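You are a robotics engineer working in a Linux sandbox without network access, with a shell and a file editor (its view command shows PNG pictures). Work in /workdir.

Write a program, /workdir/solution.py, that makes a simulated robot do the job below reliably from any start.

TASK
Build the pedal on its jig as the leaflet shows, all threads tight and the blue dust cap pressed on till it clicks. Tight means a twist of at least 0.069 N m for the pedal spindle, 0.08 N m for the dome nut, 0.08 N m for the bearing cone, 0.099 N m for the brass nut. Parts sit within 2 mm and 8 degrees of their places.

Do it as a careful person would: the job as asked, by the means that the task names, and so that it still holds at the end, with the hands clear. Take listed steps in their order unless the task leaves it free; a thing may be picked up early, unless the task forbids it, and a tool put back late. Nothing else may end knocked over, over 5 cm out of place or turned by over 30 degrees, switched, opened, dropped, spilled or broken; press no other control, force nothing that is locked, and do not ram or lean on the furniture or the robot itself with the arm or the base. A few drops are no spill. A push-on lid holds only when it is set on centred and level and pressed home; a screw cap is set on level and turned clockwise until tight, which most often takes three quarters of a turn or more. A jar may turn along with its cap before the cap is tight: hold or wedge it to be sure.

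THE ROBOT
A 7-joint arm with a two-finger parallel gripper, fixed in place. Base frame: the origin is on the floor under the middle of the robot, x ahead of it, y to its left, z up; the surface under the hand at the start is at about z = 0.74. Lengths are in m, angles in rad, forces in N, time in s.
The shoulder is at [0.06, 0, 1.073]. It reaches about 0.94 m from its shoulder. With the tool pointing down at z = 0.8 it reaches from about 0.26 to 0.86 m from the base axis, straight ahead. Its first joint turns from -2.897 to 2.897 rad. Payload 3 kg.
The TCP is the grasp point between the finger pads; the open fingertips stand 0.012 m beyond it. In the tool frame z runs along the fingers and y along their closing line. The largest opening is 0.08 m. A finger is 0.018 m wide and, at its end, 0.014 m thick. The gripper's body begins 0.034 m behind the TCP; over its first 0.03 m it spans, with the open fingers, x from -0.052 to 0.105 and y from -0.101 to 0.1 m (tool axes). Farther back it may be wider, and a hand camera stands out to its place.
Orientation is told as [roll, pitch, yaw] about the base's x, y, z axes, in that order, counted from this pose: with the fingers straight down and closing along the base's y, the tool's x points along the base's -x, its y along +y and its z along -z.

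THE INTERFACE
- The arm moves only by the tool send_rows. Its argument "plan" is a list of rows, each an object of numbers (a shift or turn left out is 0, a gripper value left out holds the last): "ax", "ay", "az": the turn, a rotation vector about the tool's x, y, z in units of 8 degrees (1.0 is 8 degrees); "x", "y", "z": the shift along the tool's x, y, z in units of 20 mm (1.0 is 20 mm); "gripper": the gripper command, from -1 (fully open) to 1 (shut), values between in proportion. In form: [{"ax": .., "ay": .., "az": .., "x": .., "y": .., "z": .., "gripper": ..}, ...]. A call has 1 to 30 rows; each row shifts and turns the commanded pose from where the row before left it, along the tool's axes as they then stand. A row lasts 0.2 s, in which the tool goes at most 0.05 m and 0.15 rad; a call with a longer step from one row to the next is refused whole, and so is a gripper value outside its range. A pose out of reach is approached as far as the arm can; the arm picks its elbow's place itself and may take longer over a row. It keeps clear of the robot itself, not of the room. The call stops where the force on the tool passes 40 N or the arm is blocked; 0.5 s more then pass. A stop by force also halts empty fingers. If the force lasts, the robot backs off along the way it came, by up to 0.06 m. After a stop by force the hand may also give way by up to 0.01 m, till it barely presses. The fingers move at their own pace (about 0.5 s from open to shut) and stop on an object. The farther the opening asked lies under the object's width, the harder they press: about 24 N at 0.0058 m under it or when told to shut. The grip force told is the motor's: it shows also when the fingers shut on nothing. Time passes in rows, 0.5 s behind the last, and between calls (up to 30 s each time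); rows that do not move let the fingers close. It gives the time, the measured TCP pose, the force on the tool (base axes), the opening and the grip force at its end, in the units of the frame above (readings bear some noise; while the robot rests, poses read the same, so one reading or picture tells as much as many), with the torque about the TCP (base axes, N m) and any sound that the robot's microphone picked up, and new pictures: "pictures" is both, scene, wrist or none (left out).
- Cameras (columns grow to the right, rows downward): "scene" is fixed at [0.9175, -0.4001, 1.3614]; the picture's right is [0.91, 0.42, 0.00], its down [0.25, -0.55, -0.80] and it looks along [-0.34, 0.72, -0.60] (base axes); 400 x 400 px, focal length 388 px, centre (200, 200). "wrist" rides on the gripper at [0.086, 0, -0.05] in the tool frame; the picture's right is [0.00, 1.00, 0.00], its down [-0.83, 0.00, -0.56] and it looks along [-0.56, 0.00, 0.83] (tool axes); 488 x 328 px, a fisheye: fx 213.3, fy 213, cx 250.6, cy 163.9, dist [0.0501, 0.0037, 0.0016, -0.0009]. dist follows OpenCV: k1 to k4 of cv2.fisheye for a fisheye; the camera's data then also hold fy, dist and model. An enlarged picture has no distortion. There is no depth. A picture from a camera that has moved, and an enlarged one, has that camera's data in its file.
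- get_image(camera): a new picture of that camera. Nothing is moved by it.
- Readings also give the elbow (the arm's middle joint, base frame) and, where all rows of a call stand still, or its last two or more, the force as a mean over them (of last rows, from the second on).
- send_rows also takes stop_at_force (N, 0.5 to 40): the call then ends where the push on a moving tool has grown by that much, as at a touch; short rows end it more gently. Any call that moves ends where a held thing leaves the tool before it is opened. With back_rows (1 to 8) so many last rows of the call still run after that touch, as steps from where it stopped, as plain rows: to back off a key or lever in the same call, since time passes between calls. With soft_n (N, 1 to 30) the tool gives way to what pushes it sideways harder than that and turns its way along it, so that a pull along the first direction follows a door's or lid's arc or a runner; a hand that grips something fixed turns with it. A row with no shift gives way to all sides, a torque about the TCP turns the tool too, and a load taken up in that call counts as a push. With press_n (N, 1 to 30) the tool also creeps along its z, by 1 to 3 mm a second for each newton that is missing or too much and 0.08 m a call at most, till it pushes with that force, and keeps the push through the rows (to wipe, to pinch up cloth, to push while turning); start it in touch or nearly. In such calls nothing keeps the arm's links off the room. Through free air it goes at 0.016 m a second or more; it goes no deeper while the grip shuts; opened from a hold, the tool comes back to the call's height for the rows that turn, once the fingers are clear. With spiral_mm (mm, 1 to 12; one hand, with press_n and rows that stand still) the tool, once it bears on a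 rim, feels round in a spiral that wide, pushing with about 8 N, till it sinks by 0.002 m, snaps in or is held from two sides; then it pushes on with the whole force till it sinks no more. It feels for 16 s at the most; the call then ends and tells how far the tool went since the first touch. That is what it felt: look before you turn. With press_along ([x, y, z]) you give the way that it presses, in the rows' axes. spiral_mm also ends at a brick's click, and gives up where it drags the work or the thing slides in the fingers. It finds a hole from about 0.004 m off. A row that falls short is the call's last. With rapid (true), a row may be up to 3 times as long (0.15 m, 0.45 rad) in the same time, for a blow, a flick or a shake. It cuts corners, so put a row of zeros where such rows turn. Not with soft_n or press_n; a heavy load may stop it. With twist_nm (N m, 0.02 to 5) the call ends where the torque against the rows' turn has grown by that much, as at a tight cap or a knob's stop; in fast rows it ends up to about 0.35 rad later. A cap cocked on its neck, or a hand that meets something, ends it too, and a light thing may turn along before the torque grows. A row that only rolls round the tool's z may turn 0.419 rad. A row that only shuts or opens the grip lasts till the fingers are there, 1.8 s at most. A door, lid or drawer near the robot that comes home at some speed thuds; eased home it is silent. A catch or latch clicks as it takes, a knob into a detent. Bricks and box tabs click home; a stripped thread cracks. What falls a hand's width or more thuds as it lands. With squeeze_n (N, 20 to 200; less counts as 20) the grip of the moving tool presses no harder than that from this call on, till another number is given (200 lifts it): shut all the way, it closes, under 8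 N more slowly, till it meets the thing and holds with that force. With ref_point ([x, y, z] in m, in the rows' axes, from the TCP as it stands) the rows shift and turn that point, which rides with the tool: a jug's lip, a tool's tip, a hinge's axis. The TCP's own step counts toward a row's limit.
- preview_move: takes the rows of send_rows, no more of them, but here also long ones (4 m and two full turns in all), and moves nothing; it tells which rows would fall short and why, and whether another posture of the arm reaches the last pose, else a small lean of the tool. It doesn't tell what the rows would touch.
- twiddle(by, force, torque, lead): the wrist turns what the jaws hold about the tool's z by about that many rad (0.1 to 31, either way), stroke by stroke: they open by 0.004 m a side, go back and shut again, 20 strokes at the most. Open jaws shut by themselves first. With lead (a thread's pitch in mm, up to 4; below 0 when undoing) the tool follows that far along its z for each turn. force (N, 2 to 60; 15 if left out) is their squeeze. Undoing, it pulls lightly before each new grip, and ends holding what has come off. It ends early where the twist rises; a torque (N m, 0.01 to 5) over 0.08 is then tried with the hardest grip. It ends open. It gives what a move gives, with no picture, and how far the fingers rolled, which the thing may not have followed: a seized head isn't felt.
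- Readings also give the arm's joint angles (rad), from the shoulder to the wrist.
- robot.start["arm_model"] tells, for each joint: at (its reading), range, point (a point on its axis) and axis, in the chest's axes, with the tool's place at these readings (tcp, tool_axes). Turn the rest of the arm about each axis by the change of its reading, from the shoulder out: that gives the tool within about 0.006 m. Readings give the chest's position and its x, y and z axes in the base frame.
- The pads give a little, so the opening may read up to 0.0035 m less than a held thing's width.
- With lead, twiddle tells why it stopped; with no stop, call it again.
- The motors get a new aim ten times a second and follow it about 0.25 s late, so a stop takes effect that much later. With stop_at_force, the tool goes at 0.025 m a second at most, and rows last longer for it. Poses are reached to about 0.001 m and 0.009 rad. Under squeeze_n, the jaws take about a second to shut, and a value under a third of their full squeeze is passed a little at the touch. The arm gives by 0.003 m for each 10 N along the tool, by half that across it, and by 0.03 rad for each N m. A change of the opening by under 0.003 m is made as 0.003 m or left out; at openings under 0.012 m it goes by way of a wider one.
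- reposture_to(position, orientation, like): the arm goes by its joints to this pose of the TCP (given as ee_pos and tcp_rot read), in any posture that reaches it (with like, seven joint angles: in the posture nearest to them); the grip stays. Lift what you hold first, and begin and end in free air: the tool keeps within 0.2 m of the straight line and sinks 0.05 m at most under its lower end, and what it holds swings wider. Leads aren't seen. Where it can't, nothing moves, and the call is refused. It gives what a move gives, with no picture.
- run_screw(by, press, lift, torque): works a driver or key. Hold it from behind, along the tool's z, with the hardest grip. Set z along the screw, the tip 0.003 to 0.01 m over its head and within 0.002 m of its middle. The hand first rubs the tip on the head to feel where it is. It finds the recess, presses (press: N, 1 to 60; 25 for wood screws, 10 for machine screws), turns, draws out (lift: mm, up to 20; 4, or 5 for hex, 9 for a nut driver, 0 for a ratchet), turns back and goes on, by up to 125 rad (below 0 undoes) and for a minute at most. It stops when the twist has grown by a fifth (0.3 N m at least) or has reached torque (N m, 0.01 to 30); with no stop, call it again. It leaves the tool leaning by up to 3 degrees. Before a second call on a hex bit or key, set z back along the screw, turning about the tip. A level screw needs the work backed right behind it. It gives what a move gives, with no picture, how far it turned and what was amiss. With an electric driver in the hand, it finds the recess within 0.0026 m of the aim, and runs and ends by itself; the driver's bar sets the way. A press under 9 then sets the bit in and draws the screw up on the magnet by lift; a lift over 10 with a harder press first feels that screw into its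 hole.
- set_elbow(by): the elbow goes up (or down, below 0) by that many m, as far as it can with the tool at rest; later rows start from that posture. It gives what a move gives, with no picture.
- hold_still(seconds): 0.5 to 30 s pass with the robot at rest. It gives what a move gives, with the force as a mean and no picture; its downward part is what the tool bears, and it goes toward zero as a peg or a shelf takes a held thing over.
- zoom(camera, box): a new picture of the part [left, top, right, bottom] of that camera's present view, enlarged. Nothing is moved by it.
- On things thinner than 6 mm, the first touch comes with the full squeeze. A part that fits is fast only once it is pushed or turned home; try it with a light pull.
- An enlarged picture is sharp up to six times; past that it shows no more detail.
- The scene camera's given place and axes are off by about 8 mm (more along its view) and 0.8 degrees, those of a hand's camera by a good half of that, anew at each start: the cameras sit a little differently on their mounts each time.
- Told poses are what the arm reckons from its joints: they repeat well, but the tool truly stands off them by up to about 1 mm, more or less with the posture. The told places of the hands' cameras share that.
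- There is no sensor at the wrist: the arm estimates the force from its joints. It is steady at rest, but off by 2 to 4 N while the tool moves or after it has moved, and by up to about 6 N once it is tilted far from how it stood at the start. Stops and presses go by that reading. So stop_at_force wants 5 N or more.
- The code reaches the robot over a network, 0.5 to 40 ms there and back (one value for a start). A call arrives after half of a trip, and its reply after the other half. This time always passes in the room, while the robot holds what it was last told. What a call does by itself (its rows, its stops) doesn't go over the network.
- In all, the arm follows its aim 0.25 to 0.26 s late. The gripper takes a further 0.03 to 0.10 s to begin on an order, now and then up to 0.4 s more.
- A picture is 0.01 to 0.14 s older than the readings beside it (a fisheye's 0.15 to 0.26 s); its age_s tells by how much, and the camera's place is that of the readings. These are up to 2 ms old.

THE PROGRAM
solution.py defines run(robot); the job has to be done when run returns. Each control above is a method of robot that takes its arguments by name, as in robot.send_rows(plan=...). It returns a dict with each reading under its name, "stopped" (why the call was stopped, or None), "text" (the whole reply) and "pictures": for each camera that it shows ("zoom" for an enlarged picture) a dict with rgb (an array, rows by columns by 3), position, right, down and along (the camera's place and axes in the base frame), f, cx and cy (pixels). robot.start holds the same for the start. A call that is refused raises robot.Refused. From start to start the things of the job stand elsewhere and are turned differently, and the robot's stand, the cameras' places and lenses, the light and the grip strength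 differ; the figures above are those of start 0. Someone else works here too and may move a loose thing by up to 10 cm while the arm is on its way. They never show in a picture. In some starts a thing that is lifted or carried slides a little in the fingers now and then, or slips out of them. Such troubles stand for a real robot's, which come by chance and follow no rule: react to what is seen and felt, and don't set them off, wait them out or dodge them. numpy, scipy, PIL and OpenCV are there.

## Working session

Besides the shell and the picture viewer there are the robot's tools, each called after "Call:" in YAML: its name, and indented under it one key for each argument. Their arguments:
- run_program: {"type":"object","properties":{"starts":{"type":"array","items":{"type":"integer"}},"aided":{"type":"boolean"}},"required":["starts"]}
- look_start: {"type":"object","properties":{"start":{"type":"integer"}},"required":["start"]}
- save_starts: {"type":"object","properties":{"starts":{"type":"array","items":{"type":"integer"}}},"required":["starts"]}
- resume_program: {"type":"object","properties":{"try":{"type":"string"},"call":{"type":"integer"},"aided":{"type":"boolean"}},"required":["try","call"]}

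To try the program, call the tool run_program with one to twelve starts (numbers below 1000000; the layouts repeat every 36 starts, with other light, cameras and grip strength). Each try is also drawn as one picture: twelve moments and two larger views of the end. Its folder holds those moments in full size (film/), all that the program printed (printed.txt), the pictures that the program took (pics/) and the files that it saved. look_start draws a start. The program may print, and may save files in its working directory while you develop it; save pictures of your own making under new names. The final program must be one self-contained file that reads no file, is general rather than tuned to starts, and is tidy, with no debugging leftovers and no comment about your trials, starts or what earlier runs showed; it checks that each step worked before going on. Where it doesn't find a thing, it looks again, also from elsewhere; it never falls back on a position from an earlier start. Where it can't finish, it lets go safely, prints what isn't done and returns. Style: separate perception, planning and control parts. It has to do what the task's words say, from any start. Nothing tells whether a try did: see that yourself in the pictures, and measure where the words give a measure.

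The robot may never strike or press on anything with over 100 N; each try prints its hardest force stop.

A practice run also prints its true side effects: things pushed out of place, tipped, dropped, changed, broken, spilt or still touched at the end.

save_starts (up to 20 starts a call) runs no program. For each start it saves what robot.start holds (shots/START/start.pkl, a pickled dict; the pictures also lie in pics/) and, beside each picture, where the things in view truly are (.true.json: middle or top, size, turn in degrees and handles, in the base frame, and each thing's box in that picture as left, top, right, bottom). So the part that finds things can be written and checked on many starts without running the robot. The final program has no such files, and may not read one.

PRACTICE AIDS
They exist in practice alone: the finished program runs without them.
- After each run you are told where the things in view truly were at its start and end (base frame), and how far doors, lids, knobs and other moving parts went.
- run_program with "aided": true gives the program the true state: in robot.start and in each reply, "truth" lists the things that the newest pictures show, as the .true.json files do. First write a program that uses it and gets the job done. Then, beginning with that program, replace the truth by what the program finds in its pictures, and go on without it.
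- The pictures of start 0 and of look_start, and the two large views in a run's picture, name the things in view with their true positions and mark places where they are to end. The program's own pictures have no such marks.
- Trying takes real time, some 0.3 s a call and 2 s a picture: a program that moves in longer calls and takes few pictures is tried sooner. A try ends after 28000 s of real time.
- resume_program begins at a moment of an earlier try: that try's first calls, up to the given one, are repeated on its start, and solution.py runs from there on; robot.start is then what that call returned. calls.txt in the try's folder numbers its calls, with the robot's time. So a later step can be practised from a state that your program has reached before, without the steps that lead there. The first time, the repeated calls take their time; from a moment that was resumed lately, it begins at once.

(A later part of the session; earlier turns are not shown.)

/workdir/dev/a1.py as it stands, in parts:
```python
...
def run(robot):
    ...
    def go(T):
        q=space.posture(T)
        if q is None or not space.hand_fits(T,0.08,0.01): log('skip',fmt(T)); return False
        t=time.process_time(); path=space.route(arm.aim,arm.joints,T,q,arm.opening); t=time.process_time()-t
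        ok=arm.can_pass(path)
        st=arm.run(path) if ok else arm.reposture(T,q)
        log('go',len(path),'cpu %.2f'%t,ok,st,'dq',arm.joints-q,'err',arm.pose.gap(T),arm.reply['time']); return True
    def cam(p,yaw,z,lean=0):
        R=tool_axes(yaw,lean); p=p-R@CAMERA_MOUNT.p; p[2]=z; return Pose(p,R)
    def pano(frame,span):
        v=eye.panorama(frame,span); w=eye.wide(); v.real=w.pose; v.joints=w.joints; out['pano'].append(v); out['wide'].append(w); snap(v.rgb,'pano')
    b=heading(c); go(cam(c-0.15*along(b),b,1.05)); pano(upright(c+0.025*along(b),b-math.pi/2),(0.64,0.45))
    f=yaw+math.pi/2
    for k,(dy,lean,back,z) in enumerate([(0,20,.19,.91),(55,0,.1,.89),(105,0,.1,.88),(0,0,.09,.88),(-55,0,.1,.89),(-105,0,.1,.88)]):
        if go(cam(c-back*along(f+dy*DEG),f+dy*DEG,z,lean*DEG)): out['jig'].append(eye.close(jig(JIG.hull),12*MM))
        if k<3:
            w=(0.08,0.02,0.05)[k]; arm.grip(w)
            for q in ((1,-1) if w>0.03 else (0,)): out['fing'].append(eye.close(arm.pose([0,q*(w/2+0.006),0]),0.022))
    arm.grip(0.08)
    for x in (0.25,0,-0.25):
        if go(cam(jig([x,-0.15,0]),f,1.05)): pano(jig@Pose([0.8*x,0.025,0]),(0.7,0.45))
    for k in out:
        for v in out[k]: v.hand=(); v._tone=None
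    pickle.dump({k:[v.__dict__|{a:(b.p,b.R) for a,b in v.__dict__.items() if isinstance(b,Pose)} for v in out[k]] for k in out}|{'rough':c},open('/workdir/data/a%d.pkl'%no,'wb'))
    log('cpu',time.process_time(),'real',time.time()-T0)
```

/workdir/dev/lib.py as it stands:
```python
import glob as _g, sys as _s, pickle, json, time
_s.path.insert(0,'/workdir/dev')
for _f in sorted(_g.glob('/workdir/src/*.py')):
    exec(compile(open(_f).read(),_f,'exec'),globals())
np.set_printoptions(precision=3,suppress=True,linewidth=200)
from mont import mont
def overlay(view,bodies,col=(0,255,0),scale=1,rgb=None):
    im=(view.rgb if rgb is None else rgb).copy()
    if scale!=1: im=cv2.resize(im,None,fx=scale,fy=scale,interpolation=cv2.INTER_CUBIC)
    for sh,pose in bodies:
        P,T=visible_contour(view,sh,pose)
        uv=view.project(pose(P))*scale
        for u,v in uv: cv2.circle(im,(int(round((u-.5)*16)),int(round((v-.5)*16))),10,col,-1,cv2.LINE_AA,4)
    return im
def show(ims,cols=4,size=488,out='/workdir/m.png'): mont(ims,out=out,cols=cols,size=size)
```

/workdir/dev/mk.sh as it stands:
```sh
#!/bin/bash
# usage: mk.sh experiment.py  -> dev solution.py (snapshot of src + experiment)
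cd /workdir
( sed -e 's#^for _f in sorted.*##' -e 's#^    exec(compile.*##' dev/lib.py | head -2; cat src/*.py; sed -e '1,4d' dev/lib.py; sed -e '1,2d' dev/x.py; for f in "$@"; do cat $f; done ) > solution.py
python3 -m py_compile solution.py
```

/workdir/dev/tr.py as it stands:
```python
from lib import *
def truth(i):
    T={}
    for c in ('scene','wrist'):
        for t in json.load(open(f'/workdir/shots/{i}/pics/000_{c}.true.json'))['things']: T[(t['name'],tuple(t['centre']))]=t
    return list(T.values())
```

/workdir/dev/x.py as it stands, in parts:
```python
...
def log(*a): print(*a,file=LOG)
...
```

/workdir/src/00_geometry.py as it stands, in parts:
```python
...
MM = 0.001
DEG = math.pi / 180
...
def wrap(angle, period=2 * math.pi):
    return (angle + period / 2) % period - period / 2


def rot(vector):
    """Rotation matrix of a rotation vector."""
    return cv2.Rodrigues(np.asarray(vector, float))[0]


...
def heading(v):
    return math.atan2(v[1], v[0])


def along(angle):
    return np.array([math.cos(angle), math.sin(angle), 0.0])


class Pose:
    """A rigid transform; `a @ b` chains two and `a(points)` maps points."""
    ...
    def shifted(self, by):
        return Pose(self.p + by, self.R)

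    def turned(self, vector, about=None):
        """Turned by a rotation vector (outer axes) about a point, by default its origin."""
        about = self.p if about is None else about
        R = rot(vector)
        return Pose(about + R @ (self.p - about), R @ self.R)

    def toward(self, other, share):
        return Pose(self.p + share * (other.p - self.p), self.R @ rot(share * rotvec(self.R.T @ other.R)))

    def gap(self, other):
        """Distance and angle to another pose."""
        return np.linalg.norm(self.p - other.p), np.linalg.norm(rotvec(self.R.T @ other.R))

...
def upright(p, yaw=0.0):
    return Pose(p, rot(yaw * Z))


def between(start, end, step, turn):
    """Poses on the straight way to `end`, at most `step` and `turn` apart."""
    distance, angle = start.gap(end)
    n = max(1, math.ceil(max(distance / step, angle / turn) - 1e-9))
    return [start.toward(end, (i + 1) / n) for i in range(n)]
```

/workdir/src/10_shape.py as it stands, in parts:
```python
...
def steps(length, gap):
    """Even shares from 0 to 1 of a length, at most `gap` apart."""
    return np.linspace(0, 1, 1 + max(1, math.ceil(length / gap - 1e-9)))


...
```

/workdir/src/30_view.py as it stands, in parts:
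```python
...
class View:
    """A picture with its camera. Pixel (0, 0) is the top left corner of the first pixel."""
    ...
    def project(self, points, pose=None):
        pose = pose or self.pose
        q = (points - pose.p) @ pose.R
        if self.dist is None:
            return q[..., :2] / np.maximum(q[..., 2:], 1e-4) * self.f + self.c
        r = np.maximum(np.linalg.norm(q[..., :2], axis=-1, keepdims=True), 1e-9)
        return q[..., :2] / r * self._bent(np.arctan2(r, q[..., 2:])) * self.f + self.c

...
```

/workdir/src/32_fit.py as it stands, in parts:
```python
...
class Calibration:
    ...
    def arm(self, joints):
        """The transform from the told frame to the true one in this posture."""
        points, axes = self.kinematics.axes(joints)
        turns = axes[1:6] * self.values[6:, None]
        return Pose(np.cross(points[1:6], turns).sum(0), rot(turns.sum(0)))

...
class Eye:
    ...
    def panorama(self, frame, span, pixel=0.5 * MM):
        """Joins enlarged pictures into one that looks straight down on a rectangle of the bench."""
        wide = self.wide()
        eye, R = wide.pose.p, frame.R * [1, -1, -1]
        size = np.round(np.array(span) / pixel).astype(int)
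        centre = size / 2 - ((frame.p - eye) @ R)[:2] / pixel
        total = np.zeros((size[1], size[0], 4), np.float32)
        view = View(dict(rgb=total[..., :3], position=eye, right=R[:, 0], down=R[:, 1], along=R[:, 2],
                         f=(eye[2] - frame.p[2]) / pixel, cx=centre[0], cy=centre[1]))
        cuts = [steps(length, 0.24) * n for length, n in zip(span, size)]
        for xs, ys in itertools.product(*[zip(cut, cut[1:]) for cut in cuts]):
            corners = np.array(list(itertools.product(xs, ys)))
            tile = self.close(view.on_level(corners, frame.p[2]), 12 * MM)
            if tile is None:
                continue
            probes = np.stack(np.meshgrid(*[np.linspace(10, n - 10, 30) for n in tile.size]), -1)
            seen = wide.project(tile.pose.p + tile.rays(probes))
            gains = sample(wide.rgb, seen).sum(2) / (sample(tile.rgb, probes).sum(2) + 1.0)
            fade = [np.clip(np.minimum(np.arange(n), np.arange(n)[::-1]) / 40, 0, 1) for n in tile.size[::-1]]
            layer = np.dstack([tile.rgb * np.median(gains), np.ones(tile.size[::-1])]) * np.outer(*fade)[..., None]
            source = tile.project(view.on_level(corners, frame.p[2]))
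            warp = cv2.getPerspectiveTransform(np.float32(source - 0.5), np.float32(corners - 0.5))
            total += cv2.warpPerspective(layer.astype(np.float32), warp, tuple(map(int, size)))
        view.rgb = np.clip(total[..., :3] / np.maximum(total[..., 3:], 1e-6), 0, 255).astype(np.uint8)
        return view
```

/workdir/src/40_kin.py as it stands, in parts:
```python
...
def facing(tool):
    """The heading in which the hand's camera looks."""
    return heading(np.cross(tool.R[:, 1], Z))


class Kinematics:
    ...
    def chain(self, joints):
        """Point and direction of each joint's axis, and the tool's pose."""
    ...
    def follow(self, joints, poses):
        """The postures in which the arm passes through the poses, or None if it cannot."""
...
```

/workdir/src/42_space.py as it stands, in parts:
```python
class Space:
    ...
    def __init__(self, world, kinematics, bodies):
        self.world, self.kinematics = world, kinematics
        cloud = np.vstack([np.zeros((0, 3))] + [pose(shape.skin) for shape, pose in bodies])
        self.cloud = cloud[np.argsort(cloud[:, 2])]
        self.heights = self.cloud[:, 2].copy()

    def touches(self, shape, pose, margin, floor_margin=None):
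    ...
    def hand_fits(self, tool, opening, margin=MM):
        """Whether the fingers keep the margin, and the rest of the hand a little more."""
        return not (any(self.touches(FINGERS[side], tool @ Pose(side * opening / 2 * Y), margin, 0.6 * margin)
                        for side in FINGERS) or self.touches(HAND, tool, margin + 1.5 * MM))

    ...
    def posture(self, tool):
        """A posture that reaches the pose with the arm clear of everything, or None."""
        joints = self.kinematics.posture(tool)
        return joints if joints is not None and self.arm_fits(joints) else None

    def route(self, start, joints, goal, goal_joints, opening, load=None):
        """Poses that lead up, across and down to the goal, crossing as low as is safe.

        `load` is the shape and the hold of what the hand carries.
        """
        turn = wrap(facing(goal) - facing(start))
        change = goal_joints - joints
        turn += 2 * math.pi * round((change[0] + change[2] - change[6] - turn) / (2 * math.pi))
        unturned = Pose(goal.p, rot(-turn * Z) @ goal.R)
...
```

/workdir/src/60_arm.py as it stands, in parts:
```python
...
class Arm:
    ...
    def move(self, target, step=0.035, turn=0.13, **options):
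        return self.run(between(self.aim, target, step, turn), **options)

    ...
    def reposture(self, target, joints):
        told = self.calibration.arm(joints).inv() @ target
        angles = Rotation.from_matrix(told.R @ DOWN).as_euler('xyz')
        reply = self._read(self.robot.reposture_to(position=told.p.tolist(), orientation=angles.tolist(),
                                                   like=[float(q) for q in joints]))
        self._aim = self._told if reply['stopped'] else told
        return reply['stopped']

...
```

```bash
cd /workdir; python3 - <<'E'
p='/workdir/src/42_space.py'; s=open(p).read()
i=s.index("    def route(")
s=s[:i]+'''    def passable(self, tool, opening, load, margin):
        """`load` is the shape and the hold of what the hand carries, or None."""
        return self.hand_fits(tool, opening, margin) and not (load and self.touches(load[0], tool @ load[1], 0.7 * margin))

    def route(self, start, joints, goal, goal_joints, opening, load):
        """Poses that lead up, across and down to the goal, crossing as low as is safe."""
        turn, change = wrap(facing(goal) - facing(start)), goal_joints - joints
        turn += 2 * math.pi * round((change[0] + change[2] - change[6] - turn) / (2 * math.pi))
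        unturned = Pose(goal.p, rot(-turn * Z) @ goal.R)
        distance, angle = start.gap(unturned)
        sweep = np.linalg.norm((goal.p - start.p)[:2]) + 0.12 * (abs(turn) + angle)
        margin = np.clip(0.3 * sweep, MM, 12 * MM)

        def crossing(height, shares):
            rise = np.maximum(height - np.array([start.p[2], goal.p[2]]), 0)
            return [start.toward(unturned, s).turned(s * turn * Z).shifted(rise @ [1 - s, s] * Z) for s in shares]

        for height in np.arange(min(start.p[2], goal.p[2]), max(goal.p[2], start.p[2], self.ceiling) + 0.01, 0.01):
            if all(self.passable(tool, opening, load, margin) for tool in crossing(height, steps(sweep, 0.015))):
                break
        across = crossing(height, steps(max(distance / 0.036, (abs(turn) + angle) / 0.135), 1))
        up = between(start, across[0], 0.03, 1) + across[:1] if height > start.p[2] else []
        down = across[-1:] + between(across[-1], goal, 0.03, 1) if height > goal.p[2] else []
        return up + across[1:] + down

    def swing(self, start, joints, goal, opening, load):
        """Two poses above start and goal, between which the joints can turn freely, and the end posture."""
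        found = None
        for height in np.arange(max(start.p[2], goal.p[2]), max(goal.p[2], start.p[2], self.ceiling) + 0.02, 0.02):
            first, last = (pose.shifted((height - pose.p[2]) * Z) for pose in (start, goal))
            rising, end = self.kinematics.follow(joints, between(start, first, 0.04, 1)), self.posture(last)
            if rising is None or end is None:
                continue
            found = first, last, end
            change = end - rising[-1]
            tools = (self.kinematics.chain(rising[-1] + s * change)[2] for s in steps(np.abs(change).max(), 0.06))
            if all(self.passable(tool.shifted(-0.02 * Z), opening, load, 0.025) for tool in tools):
                return found
        return found if found and found[0].p[2] > self.ceiling - 0.05 else None

'''
s=s.replace("        self.world, self.kinematics = world, kinematics\n","        self.world, self.kinematics = world, kinematics\n        self.ceiling = world.level + 0.45\n")
open(p,'w').write(s)
p='/workdir/src/32_fit.py'; s=open(p).read()
s=s.replace("steps(length, 0.24)","steps(length, 0.28)"); open(p,'w').write(s)
p='/workdir/dev/a1.py'; s=open(p).read()
i=s.index("        t=time.process_time(); path"); j=s.index("    def cam(")
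s=s[:i]+'''        path=space.route(arm.aim,arm.joints,T,q,arm.opening,None); ahead=kin.follow(arm.joints,path); t=arm.reply['time']
        if ahead is None or abs(ahead[-1]-q).max()>0.6:
            a,b,e=space.swing(arm.aim,arm.joints,T,arm.opening,None); arm.move(a); t1=arm.reply['time']; q0=arm.joints
            try: st=arm.reposture(b,e)
            except robot.Refused as x: log('REFUSED',x); return False
            log('swing z %.3f'%a.p[2],st,'dt %.1f'%(arm.reply['time']-t1),e-q0); st=arm.move(T,0.03); ahead=[q]
        else: st=arm.run(path)
        log('go',len(path),st,'pred',abs(arm.joints-ahead[-1]).max().round(2),'dq',abs(arm.joints-q).max().round(2),'err',np.round(arm.pose.gap(T),4),'dt %.1f'%(arm.reply['time']-t)); return True
'''+s[j:]
s=s.replace("b=heading(c); go(cam(c-0.15*along(b),b,1.05)); pano(upright(c+0.025*along(b),b-math.pi/2),(0.64,0.45))","b=heading(c); go(cam(c-0.15*along(b),b,1.07)); pano(upright(c,b-math.pi/2),(0.28,0.28))")
s=s.replace("for x in (0.25,0,-0.25):","for x,m in ((0.22,0.12),(-0.02,-0.02),(-0.26,-0.2)):").replace("if go(cam(jig([x,-0.15,0]),f,1.05)): pano(jig@Pose([0.8*x,0.025,0]),(0.7,0.45))","if go(cam(jig([x,-0.18,0]),f,1.08)): pano(jig@Pose([m,0.045,0]),(0.76 if abs(x)<.1 else 0.56,0.56))")
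open(p,'w').write(s)
E
dev/mk.sh dev/a1.py
```

```text
(no output)
```

Call:
run_program:
  starts: [0,1,3,4,5,6,7,8,9,10,11,13]

```text
start 0: the program ran to its end; ended at 45 s after 63 calls; force stops 0; side effects: none; picture: runs/023_start0/film.png
truly, at the start (base frame, m): red seal ring middle [0.394, 0.386, 0.766], turned -51.0 degrees; ball cage middle [0.432, 0.339, 0.764], turned -51.0 degrees; ball cage middle [0.47, 0.292, 0.764], turned -51.0 degrees; rod plate middle [0.611, 0.206, 0.783], turned 101.0 degrees; pedal barrel middle [0.594, 0.418, 0.785], turned -51.0 degrees; rubber block middle [0.733, 0.054, 0.785], turned -12.0 degrees; amber reflector middle [0.759, 0.177, 0.779], turned -45.0 degrees; rubber block middle [0.68, 0.284, 0.785], turned 104.0 degrees; amber reflector middle [0.8, 0.136, 0.779], turned -45.0 degrees; cup plate middle [0.473, 0.372, 0.767], turned -51.0 degrees; cone washer middle [0.758, 0.093, 0.763], turned -45.0 degrees; pedal spindle middle [0.541, 0.484, 0.816], turned -51.0 degrees; dome nut middle [0.869, 0.043, 0.746], turned 23.0 degrees; bearing cone middle [0.717, 0.134, 0.766], turned -45.0 degrees; brass nut middle [0.799, 0.052, 0.763], turned -45.0 degrees; blue dust cap middle [0.737, 0.265, 0.754], turned 114.0 degrees
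truly, at the end (base frame, m): red seal ring middle [0.394, 0.386, 0.766], turned -51.0 degrees; ball cage middle [0.432, 0.339, 0.764], turned -51.0 degrees; ball cage middle [0.47, 0.292, 0.764], turned -51.0 degrees; rod plate middle [0.611, 0.206, 0.783], turned 101.0 degrees; pedal barrel middle [0.594, 0.418, 0.785], turned -51.0 degrees; rubber block middle [0.733, 0.054, 0.785], turned -12.0 degrees; amber reflector middle [0.759, 0.177, 0.779], turned -45.0 degrees; rubber block middle [0.68, 0.284, 0.785], turned 104.0 degrees; amber reflector middle [0.8, 0.136, 0.779], turned -45.0 degrees; cup plate middle [0.473, 0.372, 0.767], turned -51.0 degrees; cone washer middle [0.758, 0.093, 0.763], turned -45.0 degrees; pedal spindle middle [0.541, 0.484, 0.816], turned -51.0 degrees; dome nut middle [0.869, 0.043, 0.746], turned 23.0 degrees; bearing cone middle [0.717, 0.134, 0.766], turned -45.0 degrees; brass nut middle [0.799, 0.052, 0.763], turned -45.0 degrees; blue dust cap middle [0.737, 0.265, 0.754], turned 114.0 degrees

start 1: the program ran to its end; ended at 40 s after 61 calls; force stops 0; side effects: none; picture: runs/023_start1/film.png
truly, at the start (base frame, m): red seal ring middle [0.406, 0.461, 0.766], turned -42.0 degrees; ball cage middle [0.45, 0.421, 0.764], turned -42.0 degrees; ball cage middle [0.495, 0.38, 0.764], turned -42.0 degrees; rod plate middle [0.366, 0.552, 0.783], turned -155.0 degrees; pedal barrel middle [0.598, 0.524, 0.785], turned -42.0 degrees; rubber block middle [0.52, 0.22, 0.775], turned -30.0 degrees; amber reflector middle [0.741, 0.274, 0.779], turned -45.0 degrees; rubber block middle [0.542, 0.31, 0.754], turned 45.0 degrees; amber reflector middle [0.782, 0.233, 0.779], turned -45.0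 degrees; cup plate middle [0.485, 0.459, 0.767], turned -42.0 degrees; cone washer middle [0.739, 0.191, 0.763], turned -45.0 degrees; pedal spindle middle [0.535, 0.581, 0.816], turned -42.0 degrees; dome nut middle [0.808, 0.252, 0.756], turned -102.0 degrees; dome nut middle [0.534, 0.264, 0.746], turned -10.0 degrees; bearing cone middle [0.698, 0.232, 0.766], turned -45.0 degrees; brass nut middle [0.78, 0.149, 0.763], turned -45.0 degrees
truly, at the end (base frame, m): red seal ring middle [0.406, 0.461, 0.766], turned -42.0 degrees; ball cage middle [0.45, 0.421, 0.764], turned -42.0 degrees; ball cage middle [0.495, 0.38, 0.764], turned -42.0 degrees; rod plate middle [0.366, 0.552, 0.783], turned -155.0 degrees; pedal barrel middle [0.598, 0.524, 0.785], turned -42.0 degrees; rubber block middle [0.52, 0.22, 0.775], turned -30.0 degrees; amber reflector middle [0.741, 0.274, 0.779], turned -45.0 degrees; rubber block middle [0.542, 0.31, 0.754], turned 45.0 degrees; amber reflector middle [0.782, 0.233, 0.779], turned -45.0 degrees; cup plate middle [0.485, 0.459, 0.767], turned -42.0 degrees; cone washer middle [0.739, 0.191, 0.763], turned -45.0 degrees; pedal spindle middle [0.535, 0.581, 0.816], turned -42.0 degrees; dome nut middle [0.808, 0.252, 0.756], turned -102.0 degrees; dome nut middle [0.534, 0.264, 0.746], turned -10.0 degrees; bearing cone middle [0.698, 0.232, 0.766], turned -45.0 degrees; brass nut middle [0.78, 0.149, 0.763], turned -45.0 degrees

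start 3: the program ran to its end; ended at 43 s after 61 calls; force stops 0; side effects: none; picture: runs/023_start3/film.png
truly, at the start (base frame, m): red seal ring middle [0.378, 0.577, 0.766], turned -53.0 degrees; ball cage middle [0.415, 0.529, 0.764], turned -53.0 degrees; ball cage middle [0.451, 0.481, 0.764], turned -53.0 degrees; rod plate middle [0.344, 0.672, 0.783], turned 28.0 degrees; pedal barrel middle [0.579, 0.604, 0.785], turned -53.0 degrees; rubber block middle [0.636, 0.351, 0.785], turned -121.0 degrees; amber reflector middle [0.738, 0.422, 0.779], turned -45.0 degrees; rubber block middle [0.724, 0.169, 0.775], turned -150.0 degrees; amber reflector middle [0.779, 0.381, 0.779], turned -45.0 degrees; cup plate middle [0.456, 0.56, 0.767], turned -53.0 degrees; pedal spindle middle [0.527, 0.671, 0.816], turned -53.0 degrees; bearing cone middle [0.695, 0.379, 0.766], turned -45.0 degrees; blue dust cap middle [0.719, 0.559, 0.754], turned 53.0 degrees
truly, at the end (base frame, m): red seal ring middle [0.378, 0.577, 0.766], turned -53.0 degrees; ball cage middle [0.415, 0.529, 0.764], turned -53.0 degrees; ball cage middle [0.451, 0.481, 0.764], turned -53.0 degrees; rod plate middle [0.344, 0.672, 0.783], turned 28.0 degrees; pedal barrel middle [0.579, 0.604, 0.785], turned -53.0 degrees; rubber block middle [0.636, 0.351, 0.785], turned -121.0 degrees; amber reflector middle [0.738, 0.422, 0.779], turned -45.0 degrees; rubber block middle [0.724, 0.169, 0.775], turned -150.0 degrees; amber reflector middle [0.779, 0.381, 0.779], turned -45.0 degrees; cup plate middle [0.456, 0.56, 0.767], turned -53.0 degrees; cone washer middle [0.737, 0.338, 0.763], turned -45.0 degrees; pedal spindle middle [0.527, 0.671, 0.816],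 turned -53.0 degrees; dome nut middle [0.538, 0.337, 0.746], turned 136.0 degrees; dome nut middle [0.596, 0.31, 0.746], turned 164.0 degrees; bearing cone middle [0.695, 0.379, 0.766], turned -45.0 degrees; brass nut middle [0.778, 0.297, 0.763], turned -45.0 degrees

start 4: the program ran to its end; ended at 43 s after 61 calls; force stops 0; side effects: none; picture: runs/023_start4/film.png
truly, at the start (base frame, m): red seal ring middle [0.324, 0.487, 0.766], turned -54.0 degrees; ball cage middle [0.394, 0.39, 0.764], turned -54.0 degrees; rod plate middle [0.581, 0.458, 0.792], turned 132.0 degrees; pedal barrel middle [0.525, 0.509, 0.785], turned -54.0 degrees; rubber block middle [0.493, 0.249, 0.775], turned -96.0 degrees; amber reflector middle [0.693, 0.28, 0.779], turned -45.0 degrees; rubber block middle [0.573, 0.317, 0.775], turned -158.0 degrees; amber reflector middle [0.734, 0.239, 0.779], turned -45.0 degrees; cup plate middle [0.401, 0.469, 0.767], turned -54.0 degrees; cone washer middle [0.691, 0.196, 0.763], turned -45.0 degrees; pedal spindle middle [0.476, 0.578, 0.816], turned -54.0 degrees; bearing cone middle [0.65, 0.237, 0.766], turned -45.0 degrees; brass nut middle [0.732, 0.155, 0.763], turned -45.0 degrees; blue dust cap middle [0.647, 0.471, 0.754], turned -2.0 degrees; folded yellow t-shirt middle [0.23, 0.718, 0.771], turned -44.0 degrees; folded yellow t-shirt middle [0.234, 0.728, 0.75], turned -46.0 degrees
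truly, at the end (base frame, m): red seal ring middle [0.324, 0.487, 0.766], turned -54.0 degrees; ball cage middle [0.359, 0.438, 0.764], turned -54.0 degrees; ball cage middle [0.394, 0.39, 0.764], turned -54.0 degrees; rod plate middle [0.581, 0.458, 0.792], turned 132.0 degrees; pedal barrel middle [0.525, 0.509, 0.785], turned -54.0 degrees; rubber block middle [0.493, 0.249, 0.775], turned -96.0 degrees; amber reflector middle [0.693, 0.28, 0.779], turned -45.0 degrees; rubber block middle [0.573, 0.317, 0.775], turned -158.0 degrees; amber reflector middle [0.734, 0.239, 0.779], turned -45.0 degrees; cup plate middle [0.401, 0.469, 0.767], turned -54.0 degrees; cone washer middle [0.691, 0.196, 0.763], turned -45.0 degrees; pedal spindle middle [0.476, 0.578, 0.816], turned -54.0 degrees; bearing cone middle [0.65, 0.237, 0.766], turned -45.0 degrees; brass nut middle [0.732, 0.155, 0.763], turned -45.0 degrees; blue dust cap middle [0.647, 0.471, 0.754], turned -2.0 degrees; steel parts board middle [0.435, 0.493, 0.754], turned -54.0 degrees

start 5: the program ran to its end; ended at 43 s after 61 calls; force stops 0; side effects: none; picture: runs/023_start5/film.png
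truly, at the start (base frame, m): red seal ring middle [0.331, 0.496, 0.766], turned -48.0 degrees; ball cage middle [0.371, 0.451, 0.764], turned -48.0 degrees; ball cage middle [0.411, 0.407, 0.764], turned -48.0 degrees; rod plate middle [0.717, 0.524, 0.75], turned 116.0 degrees; pedal barrel middle [0.529, 0.539, 0.785], turned -48.0 degrees; rubber block middle [0.557, 0.358, 0.775], turned 3.0 degrees; amber reflector middle [0.737, 0.318, 0.779], turned -49.0 degrees; rubber block middle [0.626, 0.167, 0.753], turned 151.0 degrees; amber reflector middle [0.775, 0.274, 0.779], turned -49.0 degrees; cup plate middle [0.41, 0.486, 0.767], turned -48.0 degrees; cone washer middle [0.73, 0.234, 0.763], turned -49.0 degrees; pedal spindle middle [0.473, 0.602, 0.816], turned -48.0 degrees; bearing cone middle [0.692, 0.278, 0.766], turned -49.0 degrees; blue dust cap middle [0.614, 0.291, 0.755], turned -130.0 degrees
truly, at the end (base frame, m): red seal ring middle [0.331, 0.496, 0.766], turned -48.0 degrees; ball cage middle [0.371, 0.451, 0.764], turned -48.0 degrees; ball cage middle [0.411, 0.407, 0.764], turned -48.0 degrees; rod plate middle [0.717, 0.524, 0.75], turned 116.0 degrees; pedal barrel middle [0.529, 0.539, 0.785], turned -48.0 degrees; rubber block middle [0.557, 0.358, 0.775], turned 3.0 degrees; amber reflector middle [0.737, 0.318, 0.779], turned -49.0 degrees; rubber block middle [0.626, 0.167, 0.753], turned 151.0 degrees; amber reflector middle [0.775, 0.274, 0.779], turned -49.0 degrees; cup plate middle [0.41, 0.486, 0.767], turned -48.0 degrees; cone washer middle [0.73, 0.234, 0.763], turned -49.0 degrees; pedal spindle middle [0.473, 0.602, 0.816], turned -48.0 degrees; dome nut middle [0.815, 0.146, 0.746], turned -164.0 degrees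; bearing cone middle [0.692, 0.278, 0.766], turned -49.0 degrees; brass nut middle [0.768, 0.191, 0.763], turned -49.0 degrees; blue dust cap middle [0.614, 0.291, 0.755], turned -130.0 degrees

start 6: the program ran to its end; ended at 44 s after 61 calls; force stops 0; side effects: none; picture: runs/023_start6/film.png
truly, at the start (base frame, m): red seal ring middle [0.335, 0.396, 0.766], turned -55.0 degrees; ball cage middle [0.369, 0.347, 0.764], turned -55.0 degrees; ball cage middle [0.404, 0.298, 0.764], turned -55.0 degrees; rod plate middle [0.604, 0.213, 0.784], turned -180.0 degrees; pedal barrel middle [0.537, 0.414, 0.785], turned -55.0 degrees; rubber block middle [0.695, 0.355, 0.775], turned 122.0 degrees; amber reflector middle [0.731, 0.194, 0.779], turned -43.0 degrees; rubber block middle [0.626, 0.12, 0.785], turned -166.0 degrees; amber reflector middle [0.773, 0.155, 0.779], turned -43.0 degrees; cup plate middle [0.412, 0.376, 0.767], turned -55.0 degrees; cone washer middle [0.733, 0.111, 0.763], turned -43.0 degrees; pedal spindle middle [0.488, 0.484, 0.816], turned -55.0 degrees; dome nut middle [0.885, 0.105, 0.746], turned -180.0 degrees; bearing cone middle [0.69, 0.15, 0.766], turned -43.0 degrees; brass nut middle [0.775, 0.072, 0.763], turned -43.0 degrees; blue dust cap middle [0.879, 0.277, 0.754], turned -108.0 degrees
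truly, at the end (base frame, m): red seal ring middle [0.335, 0.396, 0.766], turned -55.0 degrees; ball cage middle [0.369, 0.347, 0.764], turned -55.0 degrees; ball cage middle [0.404, 0.298, 0.764], turned -55.0 degrees; rod plate middle [0.604, 0.213, 0.784], turned -180.0 degrees; pedal barrel middle [0.537, 0.414, 0.785], turned -55.0 degrees; rubber block middle [0.695, 0.355, 0.775], turned 122.0 degrees; amber reflector middle [0.731, 0.194, 0.779], turned -43.0 degrees; rubber block middle [0.626, 0.12, 0.785], turned -166.0 degrees; amber reflector middle [0.773, 0.155, 0.779], turned -43.0 degrees; cup plate middle [0.412, 0.376, 0.767], turned -55.0 degrees; cone washer middle [0.733, 0.111, 0.763], turned -43.0 degrees; pedal spindle middle [0.488, 0.484, 0.816], turned -55.0 degrees; dome nut middle [0.924, 0.182, 0.746], turned -84.0 degrees; dome nut middle [0.885, 0.105, 0.746], turned -180.0 degrees; bearing cone middle [0.69, 0.15, 0.766], turned -43.0 degrees; brass nut middle [0.775, 0.072, 0.763], turned -43.0 degrees

start 7: the program ran to its end; ended at 57 s after 59 calls; force stops 0; side effects: none; picture: runs/023_start7/film.png
truly, at the start (base frame, m): red seal ring middle [0.809, 0.336, 0.766], turned 180.0 degrees; ball cage middle [0.749, 0.336, 0.764], turned 180.0 degrees; ball cage middle [0.689, 0.337, 0.764], turned 180.0 degrees; rod plate middle [0.87, 0.178, 0.784], turned -55.0 degrees; pedal barrel middle [0.709, 0.161, 0.785], turned 180.0 degrees; rubber block middle [0.493, 0.371, 0.775], turned -127.0 degrees; amber reflector middle [0.416, 0.245, 0.779], turned -179.0 degrees; rubber block middle [0.382, -0.015, 0.775], turned -64.0 degrees; amber reflector middle [0.358, 0.244, 0.779], turned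 -179.0 degrees; cup plate middle [0.749, 0.284, 0.767], turned 180.0 degrees; cone washer middle [0.357, 0.304, 0.763], turned -179.0 degrees; pedal spindle middle [0.794, 0.16, 0.816], turned 180.0 degrees; dome nut middle [0.518, 0.25, 0.756], turned -70.0 degrees; dome nut middle [0.276, 0.224, 0.756], turned -61.0 degrees; bearing cone middle [0.415, 0.305, 0.766], turned -179.0 degrees; brass nut middle [0.299, 0.303, 0.763], turned -179.0 degrees
truly, at the end (base frame, m): red seal ring middle [0.809, 0.336, 0.766], turned 180.0 degrees; ball cage middle [0.749, 0.336, 0.764], turned 180.0 degrees; ball cage middle [0.689, 0.337, 0.764], turned 180.0 degrees; rod plate middle [0.87, 0.178, 0.784], turned -55.0 degrees; pedal barrel middle [0.709, 0.161, 0.785], turned 180.0 degrees; rubber block middle [0.493, 0.371, 0.775], turned -127.0 degrees; amber reflector middle [0.416, 0.245, 0.779], turned -179.0 degrees; rubber block middle [0.382, -0.015, 0.775], turned -64.0 degrees; amber reflector middle [0.358, 0.244, 0.779], turned -179.0 degrees; cup plate middle [0.749, 0.284, 0.767], turned 180.0 degrees; cone washer middle [0.357, 0.304, 0.763], turned -179.0 degrees; pedal spindle middle [0.794, 0.16, 0.816], turned 180.0 degrees; dome nut middle [0.518, 0.25, 0.756], turned -70.0 degrees; dome nut middle [0.276, 0.224, 0.756], turned -61.0 degrees; bearing cone middle [0.415, 0.305, 0.766], turned -179.0 degrees; brass nut middle [0.299, 0.303, 0.763], turned -179.0 degrees

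start 8: the program ran to its end; ended at 41 s after 61 calls; force stops 0; side effects: none; picture: runs/023_start8/film.png
truly, at the start (base frame, m): red seal ring middle [0.411, 0.363, 0.766], turned -49.0 degrees; ball cage middle [0.45, 0.318, 0.764], turned -49.0 degrees; ball cage middle [0.489, 0.272, 0.764], turned -49.0 degrees; rod plate middle [0.607, 0.224, 0.75], turned 116.0 degrees; pedal barrel middle [0.609, 0.403, 0.785], turned -49.0 degrees; rubber block middle [0.644, 0.091, 0.775], turned 67.0 degrees; amber reflector middle [0.827, 0.175, 0.779], turned -43.0 degrees; rubber block middle [0.64, 0.174, 0.775], turned 63.0 degrees; amber reflector middle [0.87, 0.136, 0.779], turned -43.0 degrees; cup plate middle [0.489, 0.352, 0.767], turned -49.0 degrees; cone washer middle [0.829, 0.092, 0.763], turned -43.0 degrees; pedal spindle middle [0.554, 0.467, 0.816], turned -49.0 degrees; bearing cone middle [0.786, 0.132, 0.766], turned -43.0 degrees; brass nut middle [0.871, 0.053, 0.763], turned -43.0 degrees; blue dust cap middle [0.696, 0.16, 0.754], turned -90.0 degrees; steel parts board middle [0.521, 0.379, 0.754], turned -49.0 degrees
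truly, at the end (base frame, m): red seal ring middle [0.411, 0.363, 0.766], turned -49.0 degrees; ball cage middle [0.45, 0.318, 0.764], turned -49.0 degrees; ball cage middle [0.489, 0.272, 0.764], turned -49.0 degrees; rod plate middle [0.607, 0.224, 0.75], turned 116.0 degrees; pedal barrel middle [0.609, 0.403, 0.785], turned -49.0 degrees; rubber block middle [0.644, 0.091, 0.775], turned 67.0 degrees; amber reflector middle [0.827, 0.175, 0.779], turned -43.0 degrees; rubber block middle [0.64, 0.174, 0.775], turned 63.0 degrees; amber reflector middle [0.87, 0.136, 0.779], turned -43.0 degrees; cup plate middle [0.489, 0.352, 0.767], turned -49.0 degrees; cone washer middle [0.829, 0.092, 0.763], turned -43.0 degrees; pedal spindle middle [0.554, 0.467, 0.816], turned -49.0 degrees; bearing cone middle [0.786, 0.132, 0.766], turned -43.0 degrees; brass nut middle [0.871, 0.053, 0.763], turned -43.0 degrees; blue dust cap middle [0.696, 0.16, 0.754], turned -90.0 degrees; steel parts board middle [0.521, 0.379, 0.754], turned -49.0 degrees

start 9: the program ran to its end; ended at 40 s after 61 calls; force stops 0; side effects: none; picture: runs/023_start9/film.png
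truly, at the start (base frame, m): red seal ring middle [0.286, 0.471, 0.766], turned -54.0 degrees; ball cage middle [0.321, 0.423, 0.764], turned -54.0 degrees; ball cage middle [0.357, 0.374, 0.764], turned -54.0 degrees; rod plate middle [0.411, 0.489, 0.8], turned -54.0 degrees; pedal barrel middle [0.487, 0.495, 0.785], turned -54.0 degrees; rubber block middle [0.476, 0.266, 0.775], turned -22.0 degrees; amber reflector middle [0.655, 0.248, 0.779], turned -47.0 degrees; rubber block middle [0.507, 0.14, 0.753], turned -49.0 degrees; amber reflector middle [0.694, 0.206, 0.779], turned -47.0 degrees; cup plate middle [0.363, 0.453, 0.767], turned -54.0 degrees; cone washer middle [0.651, 0.164, 0.763], turned -47.0 degrees; pedal spindle middle [0.436, 0.563, 0.816], turned -54.0 degrees; dome nut middle [0.462, 0.337, 0.746], turned 36.0 degrees; dome nut middle [0.589, 0.418, 0.746], turned -115.0 degrees; bearing cone middle [0.611, 0.206, 0.766], turned -47.0 degrees; brass nut middle [0.691, 0.122, 0.763], turned -47.0 degrees
truly, at the end (base frame, m): red seal ring middle [0.286, 0.471, 0.766], turned -54.0 degrees; ball cage middle [0.321, 0.423, 0.764], turned -54.0 degrees; ball cage middle [0.357, 0.374, 0.764], turned -54.0 degrees; rod plate middle [0.411, 0.489, 0.8], turned -54.0 degrees; pedal barrel middle [0.487, 0.495, 0.785], turned -54.0 degrees; rubber block middle [0.476, 0.266, 0.775], turned -22.0 degrees; amber reflector middle [0.655, 0.248, 0.779], turned -47.0 degrees; rubber block middle [0.507, 0.14, 0.753], turned -49.0 degrees; amber reflector middle [0.694, 0.206, 0.779], turned -47.0 degrees; cup plate middle [0.363, 0.453, 0.767], turned -54.0 degrees; cone washer middle [0.651, 0.164, 0.763], turned -47.0 degrees; pedal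 spindle middle [0.436, 0.563, 0.816], turned -54.0 degrees; dome nut middle [0.462, 0.337, 0.746], turned 36.0 degrees; dome nut middle [0.589, 0.418, 0.746], turned -115.0 degrees; bearing cone middle [0.611, 0.206, 0.766], turned -47.0 degrees; brass nut middle [0.691, 0.122, 0.763], turned -47.0 degrees

start 10: the program ran to its end; ended at 44 s after 61 calls; force stops 0; side effects: none; picture: runs/023_start10/film.png
truly, at the start (base frame, m): red seal ring middle [0.313, 0.447, 0.766], turned -38.0 degrees; ball cage middle [0.36, 0.41, 0.764], turned -38.0 degrees; ball cage middle [0.407, 0.373, 0.764], turned -38.0 degrees; rod plate middle [0.476, 0.406, 0.755], turned 89.0 degrees; pedal barrel middle [0.501, 0.523, 0.785], turned -38.0 degrees; rubber block middle [0.653, 0.093, 0.775], turned -14.0 degrees; amber reflector middle [0.705, 0.292, 0.779], turned -45.0 degrees; rubber block middle [0.824, 0.335, 0.775], turned 140.0 degrees; amber reflector middle [0.746, 0.251, 0.779], turned -45.0 degrees; cup plate middle [0.392, 0.451, 0.767], turned -38.0 degrees; cone washer middle [0.704, 0.209, 0.763], turned -45.0 degrees; pedal spindle middle [0.434, 0.576, 0.816], turned -38.0 degrees; dome nut middle [0.764, 0.088, 0.746], turned -59.0 degrees; dome nut middle [0.61, 0.292, 0.746], turned -9.0 degrees; bearing cone middle [0.663, 0.25, 0.766], turned -45.0 degrees; brass nut middle [0.745, 0.168, 0.763], turned -45.0 degrees
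truly, at the end (base frame, m): red seal ring middle [0.313, 0.447, 0.766], turned -38.0 degrees; ball cage middle [0.36, 0.41, 0.764], turned -38.0 degrees; ball cage middle [0.407, 0.373, 0.764], turned -38.0 degrees; rod plate middle [0.476, 0.406, 0.755], turned 89.0 degrees; pedal barrel middle [0.501, 0.523, 0.785], turned -38.0 degrees; rubber block middle [0.653, 0.093, 0.775], turned -14.0 degrees; amber reflector middle [0.705, 0.292, 0.779], turned -45.0 degrees; rubber block middle [0.824, 0.335, 0.775], turned 140.0 degrees; amber reflector middle [0.746, 0.251, 0.779], turned -45.0 degrees; cup plate middle [0.392, 0.451, 0.767], turned -38.0 degrees; cone washer middle [0.704, 0.209, 0.763], turned -45.0 degrees; pedal spindle middle [0.434, 0.576, 0.816], turned -38.0 degrees; dome nut middle [0.764, 0.088, 0.746], turned -59.0 degrees; dome nut middle [0.61, 0.292, 0.746], turned -9.0 degrees; bearing cone middle [0.663, 0.25, 0.766], turned -45.0 degrees; brass nut middle [0.745, 0.168, 0.763], turned -45.0 degrees

start 11: the program ran to its end; ended at 43 s after 61 calls; force stops 0; side effects: none; picture: runs/023_start11/film.png
truly, at the start (base frame, m): red seal ring middle [0.343, 0.413, 0.766], turned -45.0 degrees; ball cage middle [0.385, 0.37, 0.764], turned -45.0 degrees; ball cage middle [0.428, 0.328, 0.764], turned -45.0 degrees; rod plate middle [0.272, 0.395, 0.783], turned -38.0 degrees; pedal barrel middle [0.538, 0.467, 0.785], turned -45.0 degrees; rubber block middle [0.502, 0.232, 0.775], turned 88.0 degrees; amber reflector middle [0.701, 0.238, 0.779], turned -40.0 degrees; rubber block middle [0.692, -0.004, 0.775], turned 50.0 degrees; amber reflector middle [0.746, 0.201, 0.779], turned -40.0 degrees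; cup plate middle [0.422, 0.407, 0.767], turned -45.0 degrees; pedal spindle middle [0.478, 0.527, 0.816], turned -45.0 degrees; bearing cone middle [0.663, 0.192, 0.766], turned -40.0 degrees; blue dust cap middle [0.721, 0.332, 0.759], turned -13.0 degrees; steel parts board middle [0.452, 0.437, 0.754], turned -45.0 degrees
truly, at the end (base frame, m): red seal ring middle [0.343, 0.413, 0.766], turned -45.0 degrees; ball cage middle [0.385, 0.37, 0.764], turned -45.0 degrees; ball cage middle [0.428, 0.328, 0.764], turned -45.0 degrees; rod plate middle [0.272, 0.395, 0.783], turned -38.0 degrees; pedal barrel middle [0.538, 0.467, 0.785], turned -45.0 degrees; rubber block middle [0.502, 0.232, 0.775], turned 88.0 degrees; amber reflector middle [0.701, 0.238, 0.779], turned -40.0 degrees; rubber block middle [0.692, -0.004, 0.775], turned 50.0 degrees; amber reflector middle [0.746, 0.201, 0.779], turned -40.0 degrees; cup plate middle [0.422, 0.407, 0.767], turned -45.0 degrees; cone washer middle [0.707, 0.155, 0.763], turned -40.0 degrees; pedal spindle middle [0.478, 0.527, 0.816], turned -45.0 degrees; dome nut middle [0.546, 0.129, 0.746], turned 11.0 degrees; dome nut middle [0.605, 0.248, 0.746], turned 91.0 degrees; bearing cone middle [0.663, 0.192, 0.766], turned -40.0 degrees; brass nut middle [0.752, 0.118, 0.763], turned -40.0 degrees

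start 13: the program ran to its end; ended at 42 s after 61 calls; force stops 0; side effects: none; picture: runs/023_start13/film.png
truly, at the start (base frame, m): red seal ring middle [0.3, 0.544, 0.766], turned -56.0 degrees; ball cage middle [0.333, 0.494, 0.764], turned -56.0 degrees; ball cage middle [0.367, 0.445, 0.764], turned -56.0 degrees; rod plate middle [0.433, 0.362, 0.783], turned 39.0 degrees; pedal barrel middle [0.501, 0.56, 0.785], turned -56.0 degrees; rubber block middle [0.679, 0.44, 0.753], turned 36.0 degrees; amber reflector middle [0.67, 0.323, 0.779], turned -48.0 degrees; rubber block middle [0.806, 0.289, 0.785], turned -53.0 degrees; amber reflector middle [0.709, 0.279, 0.779], turned -48.0 degrees; cup plate middle [0.376, 0.524, 0.767], turned -56.0 degrees; cone washer middle [0.664, 0.24, 0.763], turned -48.0 degrees; pedal spindle middle [0.453, 0.631, 0.816], turned -56.0 degrees; dome nut middle [0.48, 0.237, 0.746], turned -83.0 degrees; bearing cone middle [0.626, 0.283, 0.766], turned -48.0 degrees; brass nut middle [0.703, 0.196, 0.763], turned -48.0 degrees; blue dust cap middle [0.582, 0.462, 0.764], turned 84.0 degrees
truly, at the end (base frame, m): red seal ring middle [0.3, 0.544, 0.766], turned -56.0 degrees; ball cage middle [0.333, 0.494, 0.764], turned -56.0 degrees; ball cage middle [0.367, 0.445, 0.764], turned -56.0 degrees; rod plate middle [0.433, 0.362, 0.783], turned 39.0 degrees; pedal barrel middle [0.501, 0.56, 0.785], turned -56.0 degrees; rubber block middle [0.679, 0.44, 0.753], turned 36.0 degrees; amber reflector middle [0.67, 0.323, 0.779], turned -48.0 degrees; rubber block middle [0.806, 0.289, 0.785], turned -53.0 degrees; amber reflector middle [0.709, 0.279, 0.779], turned -48.0 degrees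; cup plate middle [0.376, 0.524, 0.767], turned -56.0 degrees; cone washer middle [0.664, 0.24, 0.763], turned -48.0 degrees; pedal spindle middle [0.453, 0.631, 0.816], turned -56.0 degrees; dome nut middle [0.332, 0.4, 0.746], turned 6.0 degrees; dome nut middle [0.48, 0.237, 0.746], turned -83.0 degrees; bearing cone middle [0.626, 0.283, 0.766], turned -48.0 degrees; brass nut middle [0.703, 0.196, 0.763], turned -48.0 degrees
```

```bash
cd /workdir
tail -qn1 runs/023_*/log.txt | cut -c1-40 | tr '\n' ';'; echo; cat runs/023_start7/log.txt runs/023_start0/log.txt| cut -c1-130; grep -l -E "REFUSED|skip" runs/023_*/log.txt; grep -c swing runs/023_*/log.txt | cut -d: -f2 | tr '\n' ' '
```

```text
cpu 1.920067384 real 121.93578577041626;cpu 1.834485458 real 118.52657747268677;cpu 1.958724722 real 122.258460521698;cpu 1.943607199 real 119.8934075832367;cpu 1.849223983 real 117.9483425617218;cpu 1.868769358 real 116.50362777709961;cpu 1.827202633 real 116.9376277923584;cpu 1.841262177 real 120.51644325256348;cpu 1.808153394 real 124.40556383132935;cpu 1.696099793 real 135.41220712661743;cpu 1.823065524 real 118.69708251953125;cpu 1.766135664 real 109.58753418922424;
go 10 None pred 0.0 dq 0.27 err [0.001 0.003] dt 2.6
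go 18 None pred 0.08 dq 0.08 err [0.001 0.003] dt 4.5
swing z 0.910 None dt 2.4 [-1.037 -0.463  0.941  0.393 -0.255 -0.402 -0.954]
go 10 None pred 0.0 dq 0.0 err [0.001 0.004] dt 3.9
go 7 None pred 0.0 dq 0.11 err [0.001 0.002] dt 1.9
go 14 None pred 0.02 dq 0.02 err [0.    0.007] dt 3.4
swing z 0.890 None dt 7.8 [-0.132  0.026  0.129 -0.041 -0.051  0.009 -5.289]
go 40 None pred 0.04 dq 0.04 err [0.    0.004] dt 9.2
go 7 None pred 0.02 dq 0.06 err [0.001 0.004] dt 2.0
go 14 None pred 0.14 dq 0.14 err [0.001 0.003] dt 3.3
swing z 1.080 None dt 8.3 [ 0.268  0.673 -0.706 -0.586  0.394  0.07   5.66 ]
go 47 None pred 0.01 dq 0.01 err [0.001 0.004] dt 10.0
skip [ 787.39  340.45 1080.  ] yaw 90.0 tilt 180.0
cpu 1.696099793 real 135.41220712661743
go 11 None pred 0.05 dq 0.27 err [0.001 0.003] dt 3.1
go 6 None pred 0.03 dq 0.18 err [0.001 0.005] dt 2.0
go 10 None pred 0.02 dq 0.12 err [0.001 0.003] dt 2.7
go 7 None pred 0.01 dq 0.03 err [0.    0.004] dt 2.0
go 14 None pred 0.01 dq 0.29 err [0.    0.003] dt 3.4
go 8 None pred 0.01 dq 0.48 err [0.001 0.005] dt 2.2
swing z 0.890 None dt 2.2 [-0.425 -0.033  0.475 -0.033 -0.342 -0.012  1.097]
go 7 None pred 0.01 dq 0.01 err [0.001 0.004] dt 3.7
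go 14 None pred 0.01 dq 0.18 err [0.001 0.006] dt 3.4
go 7 None pred 0.0 dq 0.3 err [0.001 0.004] dt 2.4
go 7 None pred 0.01 dq 0.53 err [0.001 0.006] dt 2.6
cpu 1.920067384 real 121.93578577041626
runs/023_start7/log.txt
1 0 0 0 0 0 0 0 0 3 0 0 
```

```bash
cd /workdir; cat >> dev/tr.py <<'E'
def loada(i):
    d=pickle.load(open(f'/workdir/data/a{i}.pkl','rb')); out={'rough':d.pop('rough')}
    for k,l in d.items():
        out[k]=[]
        for x in l:
            v=View.__new__(View); v.__dict__.update(x)
            for a in ('told','pose','tool','real'):
                if a in x: setattr(v,a,Pose(*x[a]))
            out[k].append(v)
    return out
SEEN=[0,1,3,4,5,6,7,8,9,10,11,13]
E
cat > /tmp/a.py <<'E'
import sys; sys.path.insert(0,'/workdir/dev')
from tr import *
np.set_printoptions(precision=2)
ims=[]
for i in SEEN:
    d=loada(i); v=d['pano'][2]; log=np.log(cv2.GaussianBlur(v.rgb.astype(np.float32),(0,0),1)+6)
    c=np.dstack([log.mean(2),log[...,0]-log[...,1],log[...,2]-log[...,1]]); f=c.reshape(-1,3)[::7]
    w=f[(f[:,1]>0.05)&(f[:,2]<-0.15)&(f[:,2]>-0.7)]; w=w[w[:,0]<np.percentile(w[:,0],60)]; w0=np.median(w,0)
    j=upright(d['rough'],{7:180}.get(i,-45)*DEG); T={t['name']:t for t in truth(i)}
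    def at(p,r=3):
        u=v.project(np.array(p,float)).astype(int); return np.median(c[u[1]-r:u[1]+r+1,u[0]-r:u[0]+r+1].reshape(-1,3),0)-w0
    r=np.array(T['amber reflector']['centre']); cone=np.array(T['bearing cone']['centre'])
    print(i,'wood',w0,'sd',w.std(0),'board',at(cone+j.R@[.03,-.02,-.016],8),'cup',at(np.array(T['cup plate']['centre'])+upright([0,0,0],T['cup plate']['yaw']*DEG)([.04,0,0])),'amber',at(r+[0,0,.015],1),'blk',at(T['rubber block']['centre']))
    h=np.histogram2d(f[:,2]-w0[2],f[:,1]-w0[1],bins=200,range=[[-1.2,1.2],[-1.2,1.2]])[0]; h=np.log1p(h)/6
    im=cv2.resize((np.clip(h,0,1)*255).astype(np.uint8),(300,300))[...,None].repeat(3,2); im[::25,::25]=(255,0,0); im[150,:,1]=120; im[:,150,1]=120; ims.append(im)
show(ims,6,300)
E
python3 /tmp/a.py
```

```text
0 wood [ 4.56  0.29 -0.33] sd [0.15 0.03 0.04] board [ 0.25 -0.07 -0.01] cup [ 0.7  -0.23  0.27] amber [-0.14  0.25 -0.52] blk [-1.06 -0.19  0.25]
1 wood [ 4.46  0.22 -0.28] sd [0.14 0.03 0.04] board [ 0.27 -0.06 -0.02] cup [ 0.66 -0.22  0.25] amber [-0.06  0.23 -0.46] blk [-0.62 -0.22  0.26]
3 wood [ 4.34  0.21 -0.29] sd [0.15 0.03 0.04] board [ 0.29 -0.06 -0.03] cup [ 0.84 -0.23  0.28] amber [-0.14  0.26 -0.56] blk [-1.26 -0.16  0.24]
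4 wood [ 4.62  0.23 -0.3 ] sd [0.15 0.03 0.04] board [ 0.33 -0.07 -0.  ] cup [ 0.82 -0.23  0.27] amber [ 0.35 -0.04 -0.04] blk [-0.81 -0.21  0.27]
5 wood [ 4.64  0.2  -0.28] sd [0.13 0.03 0.03] board [ 0.33 -0.06 -0.03] cup [ 0.92 -0.22  0.28] amber [-0.14  0.26 -0.56] blk [-0.7  -0.24  0.27]
6 wood [ 4.57  0.25 -0.3 ] sd [0.14 0.03 0.04] board [ 0.25 -0.07 -0.01] cup [ 0.76 -0.23  0.27] amber [-0.18  0.26 -0.56] blk [-1.02 -0.21  0.25]
7 wood [ 4.61  0.3  -0.33] sd [0.17 0.03 0.04] board [ 0.22 -0.06 -0.02] cup [ 0.65 -0.23  0.27] amber [-0.18  0.25 -0.54] blk [-1.14 -0.19  0.26]
8 wood [ 4.43  0.24 -0.29] sd [0.15 0.03 0.04] board [ 0.29 -0.07 -0.01] cup [ 0.84 -0.23  0.28] amber [-0.22  0.28 -0.59] blk [-0.75 -0.22  0.25]
9 wood [ 4.57  0.3  -0.35] sd [0.15 0.04 0.04] board [ 0.24 -0.06 -0.03] cup [ 0.69 -0.23  0.26] amber [-0.16  0.26 -0.58] blk [-0.73 -0.21  0.27]
10 wood [ 4.48  0.25 -0.32] sd [0.16 0.04 0.04] board [ 0.27 -0.07 -0.  ] cup [ 0.88 -0.24  0.28] amber [-0.13  0.23 -0.46] blk [-0.9  -0.17  0.21]
11 wood [ 4.42  0.23 -0.26] sd [0.14 0.03 0.04] board [ 0.28 -0.06 -0.03] cup [ 0.76 -0.22  0.26] amber [-0.14  0.26 -0.6 ] blk [-1.16 -0.16  0.18]
13 wood [ 4.69  0.25 -0.28] sd [0.14 0.03 0.04] board [ 0.29 -0.07 -0.01] cup [ 0.73 -0.23  0.26] amber [-0.09  0.24 -0.49] blk [-0.99 -0.15  0.2 ]
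```

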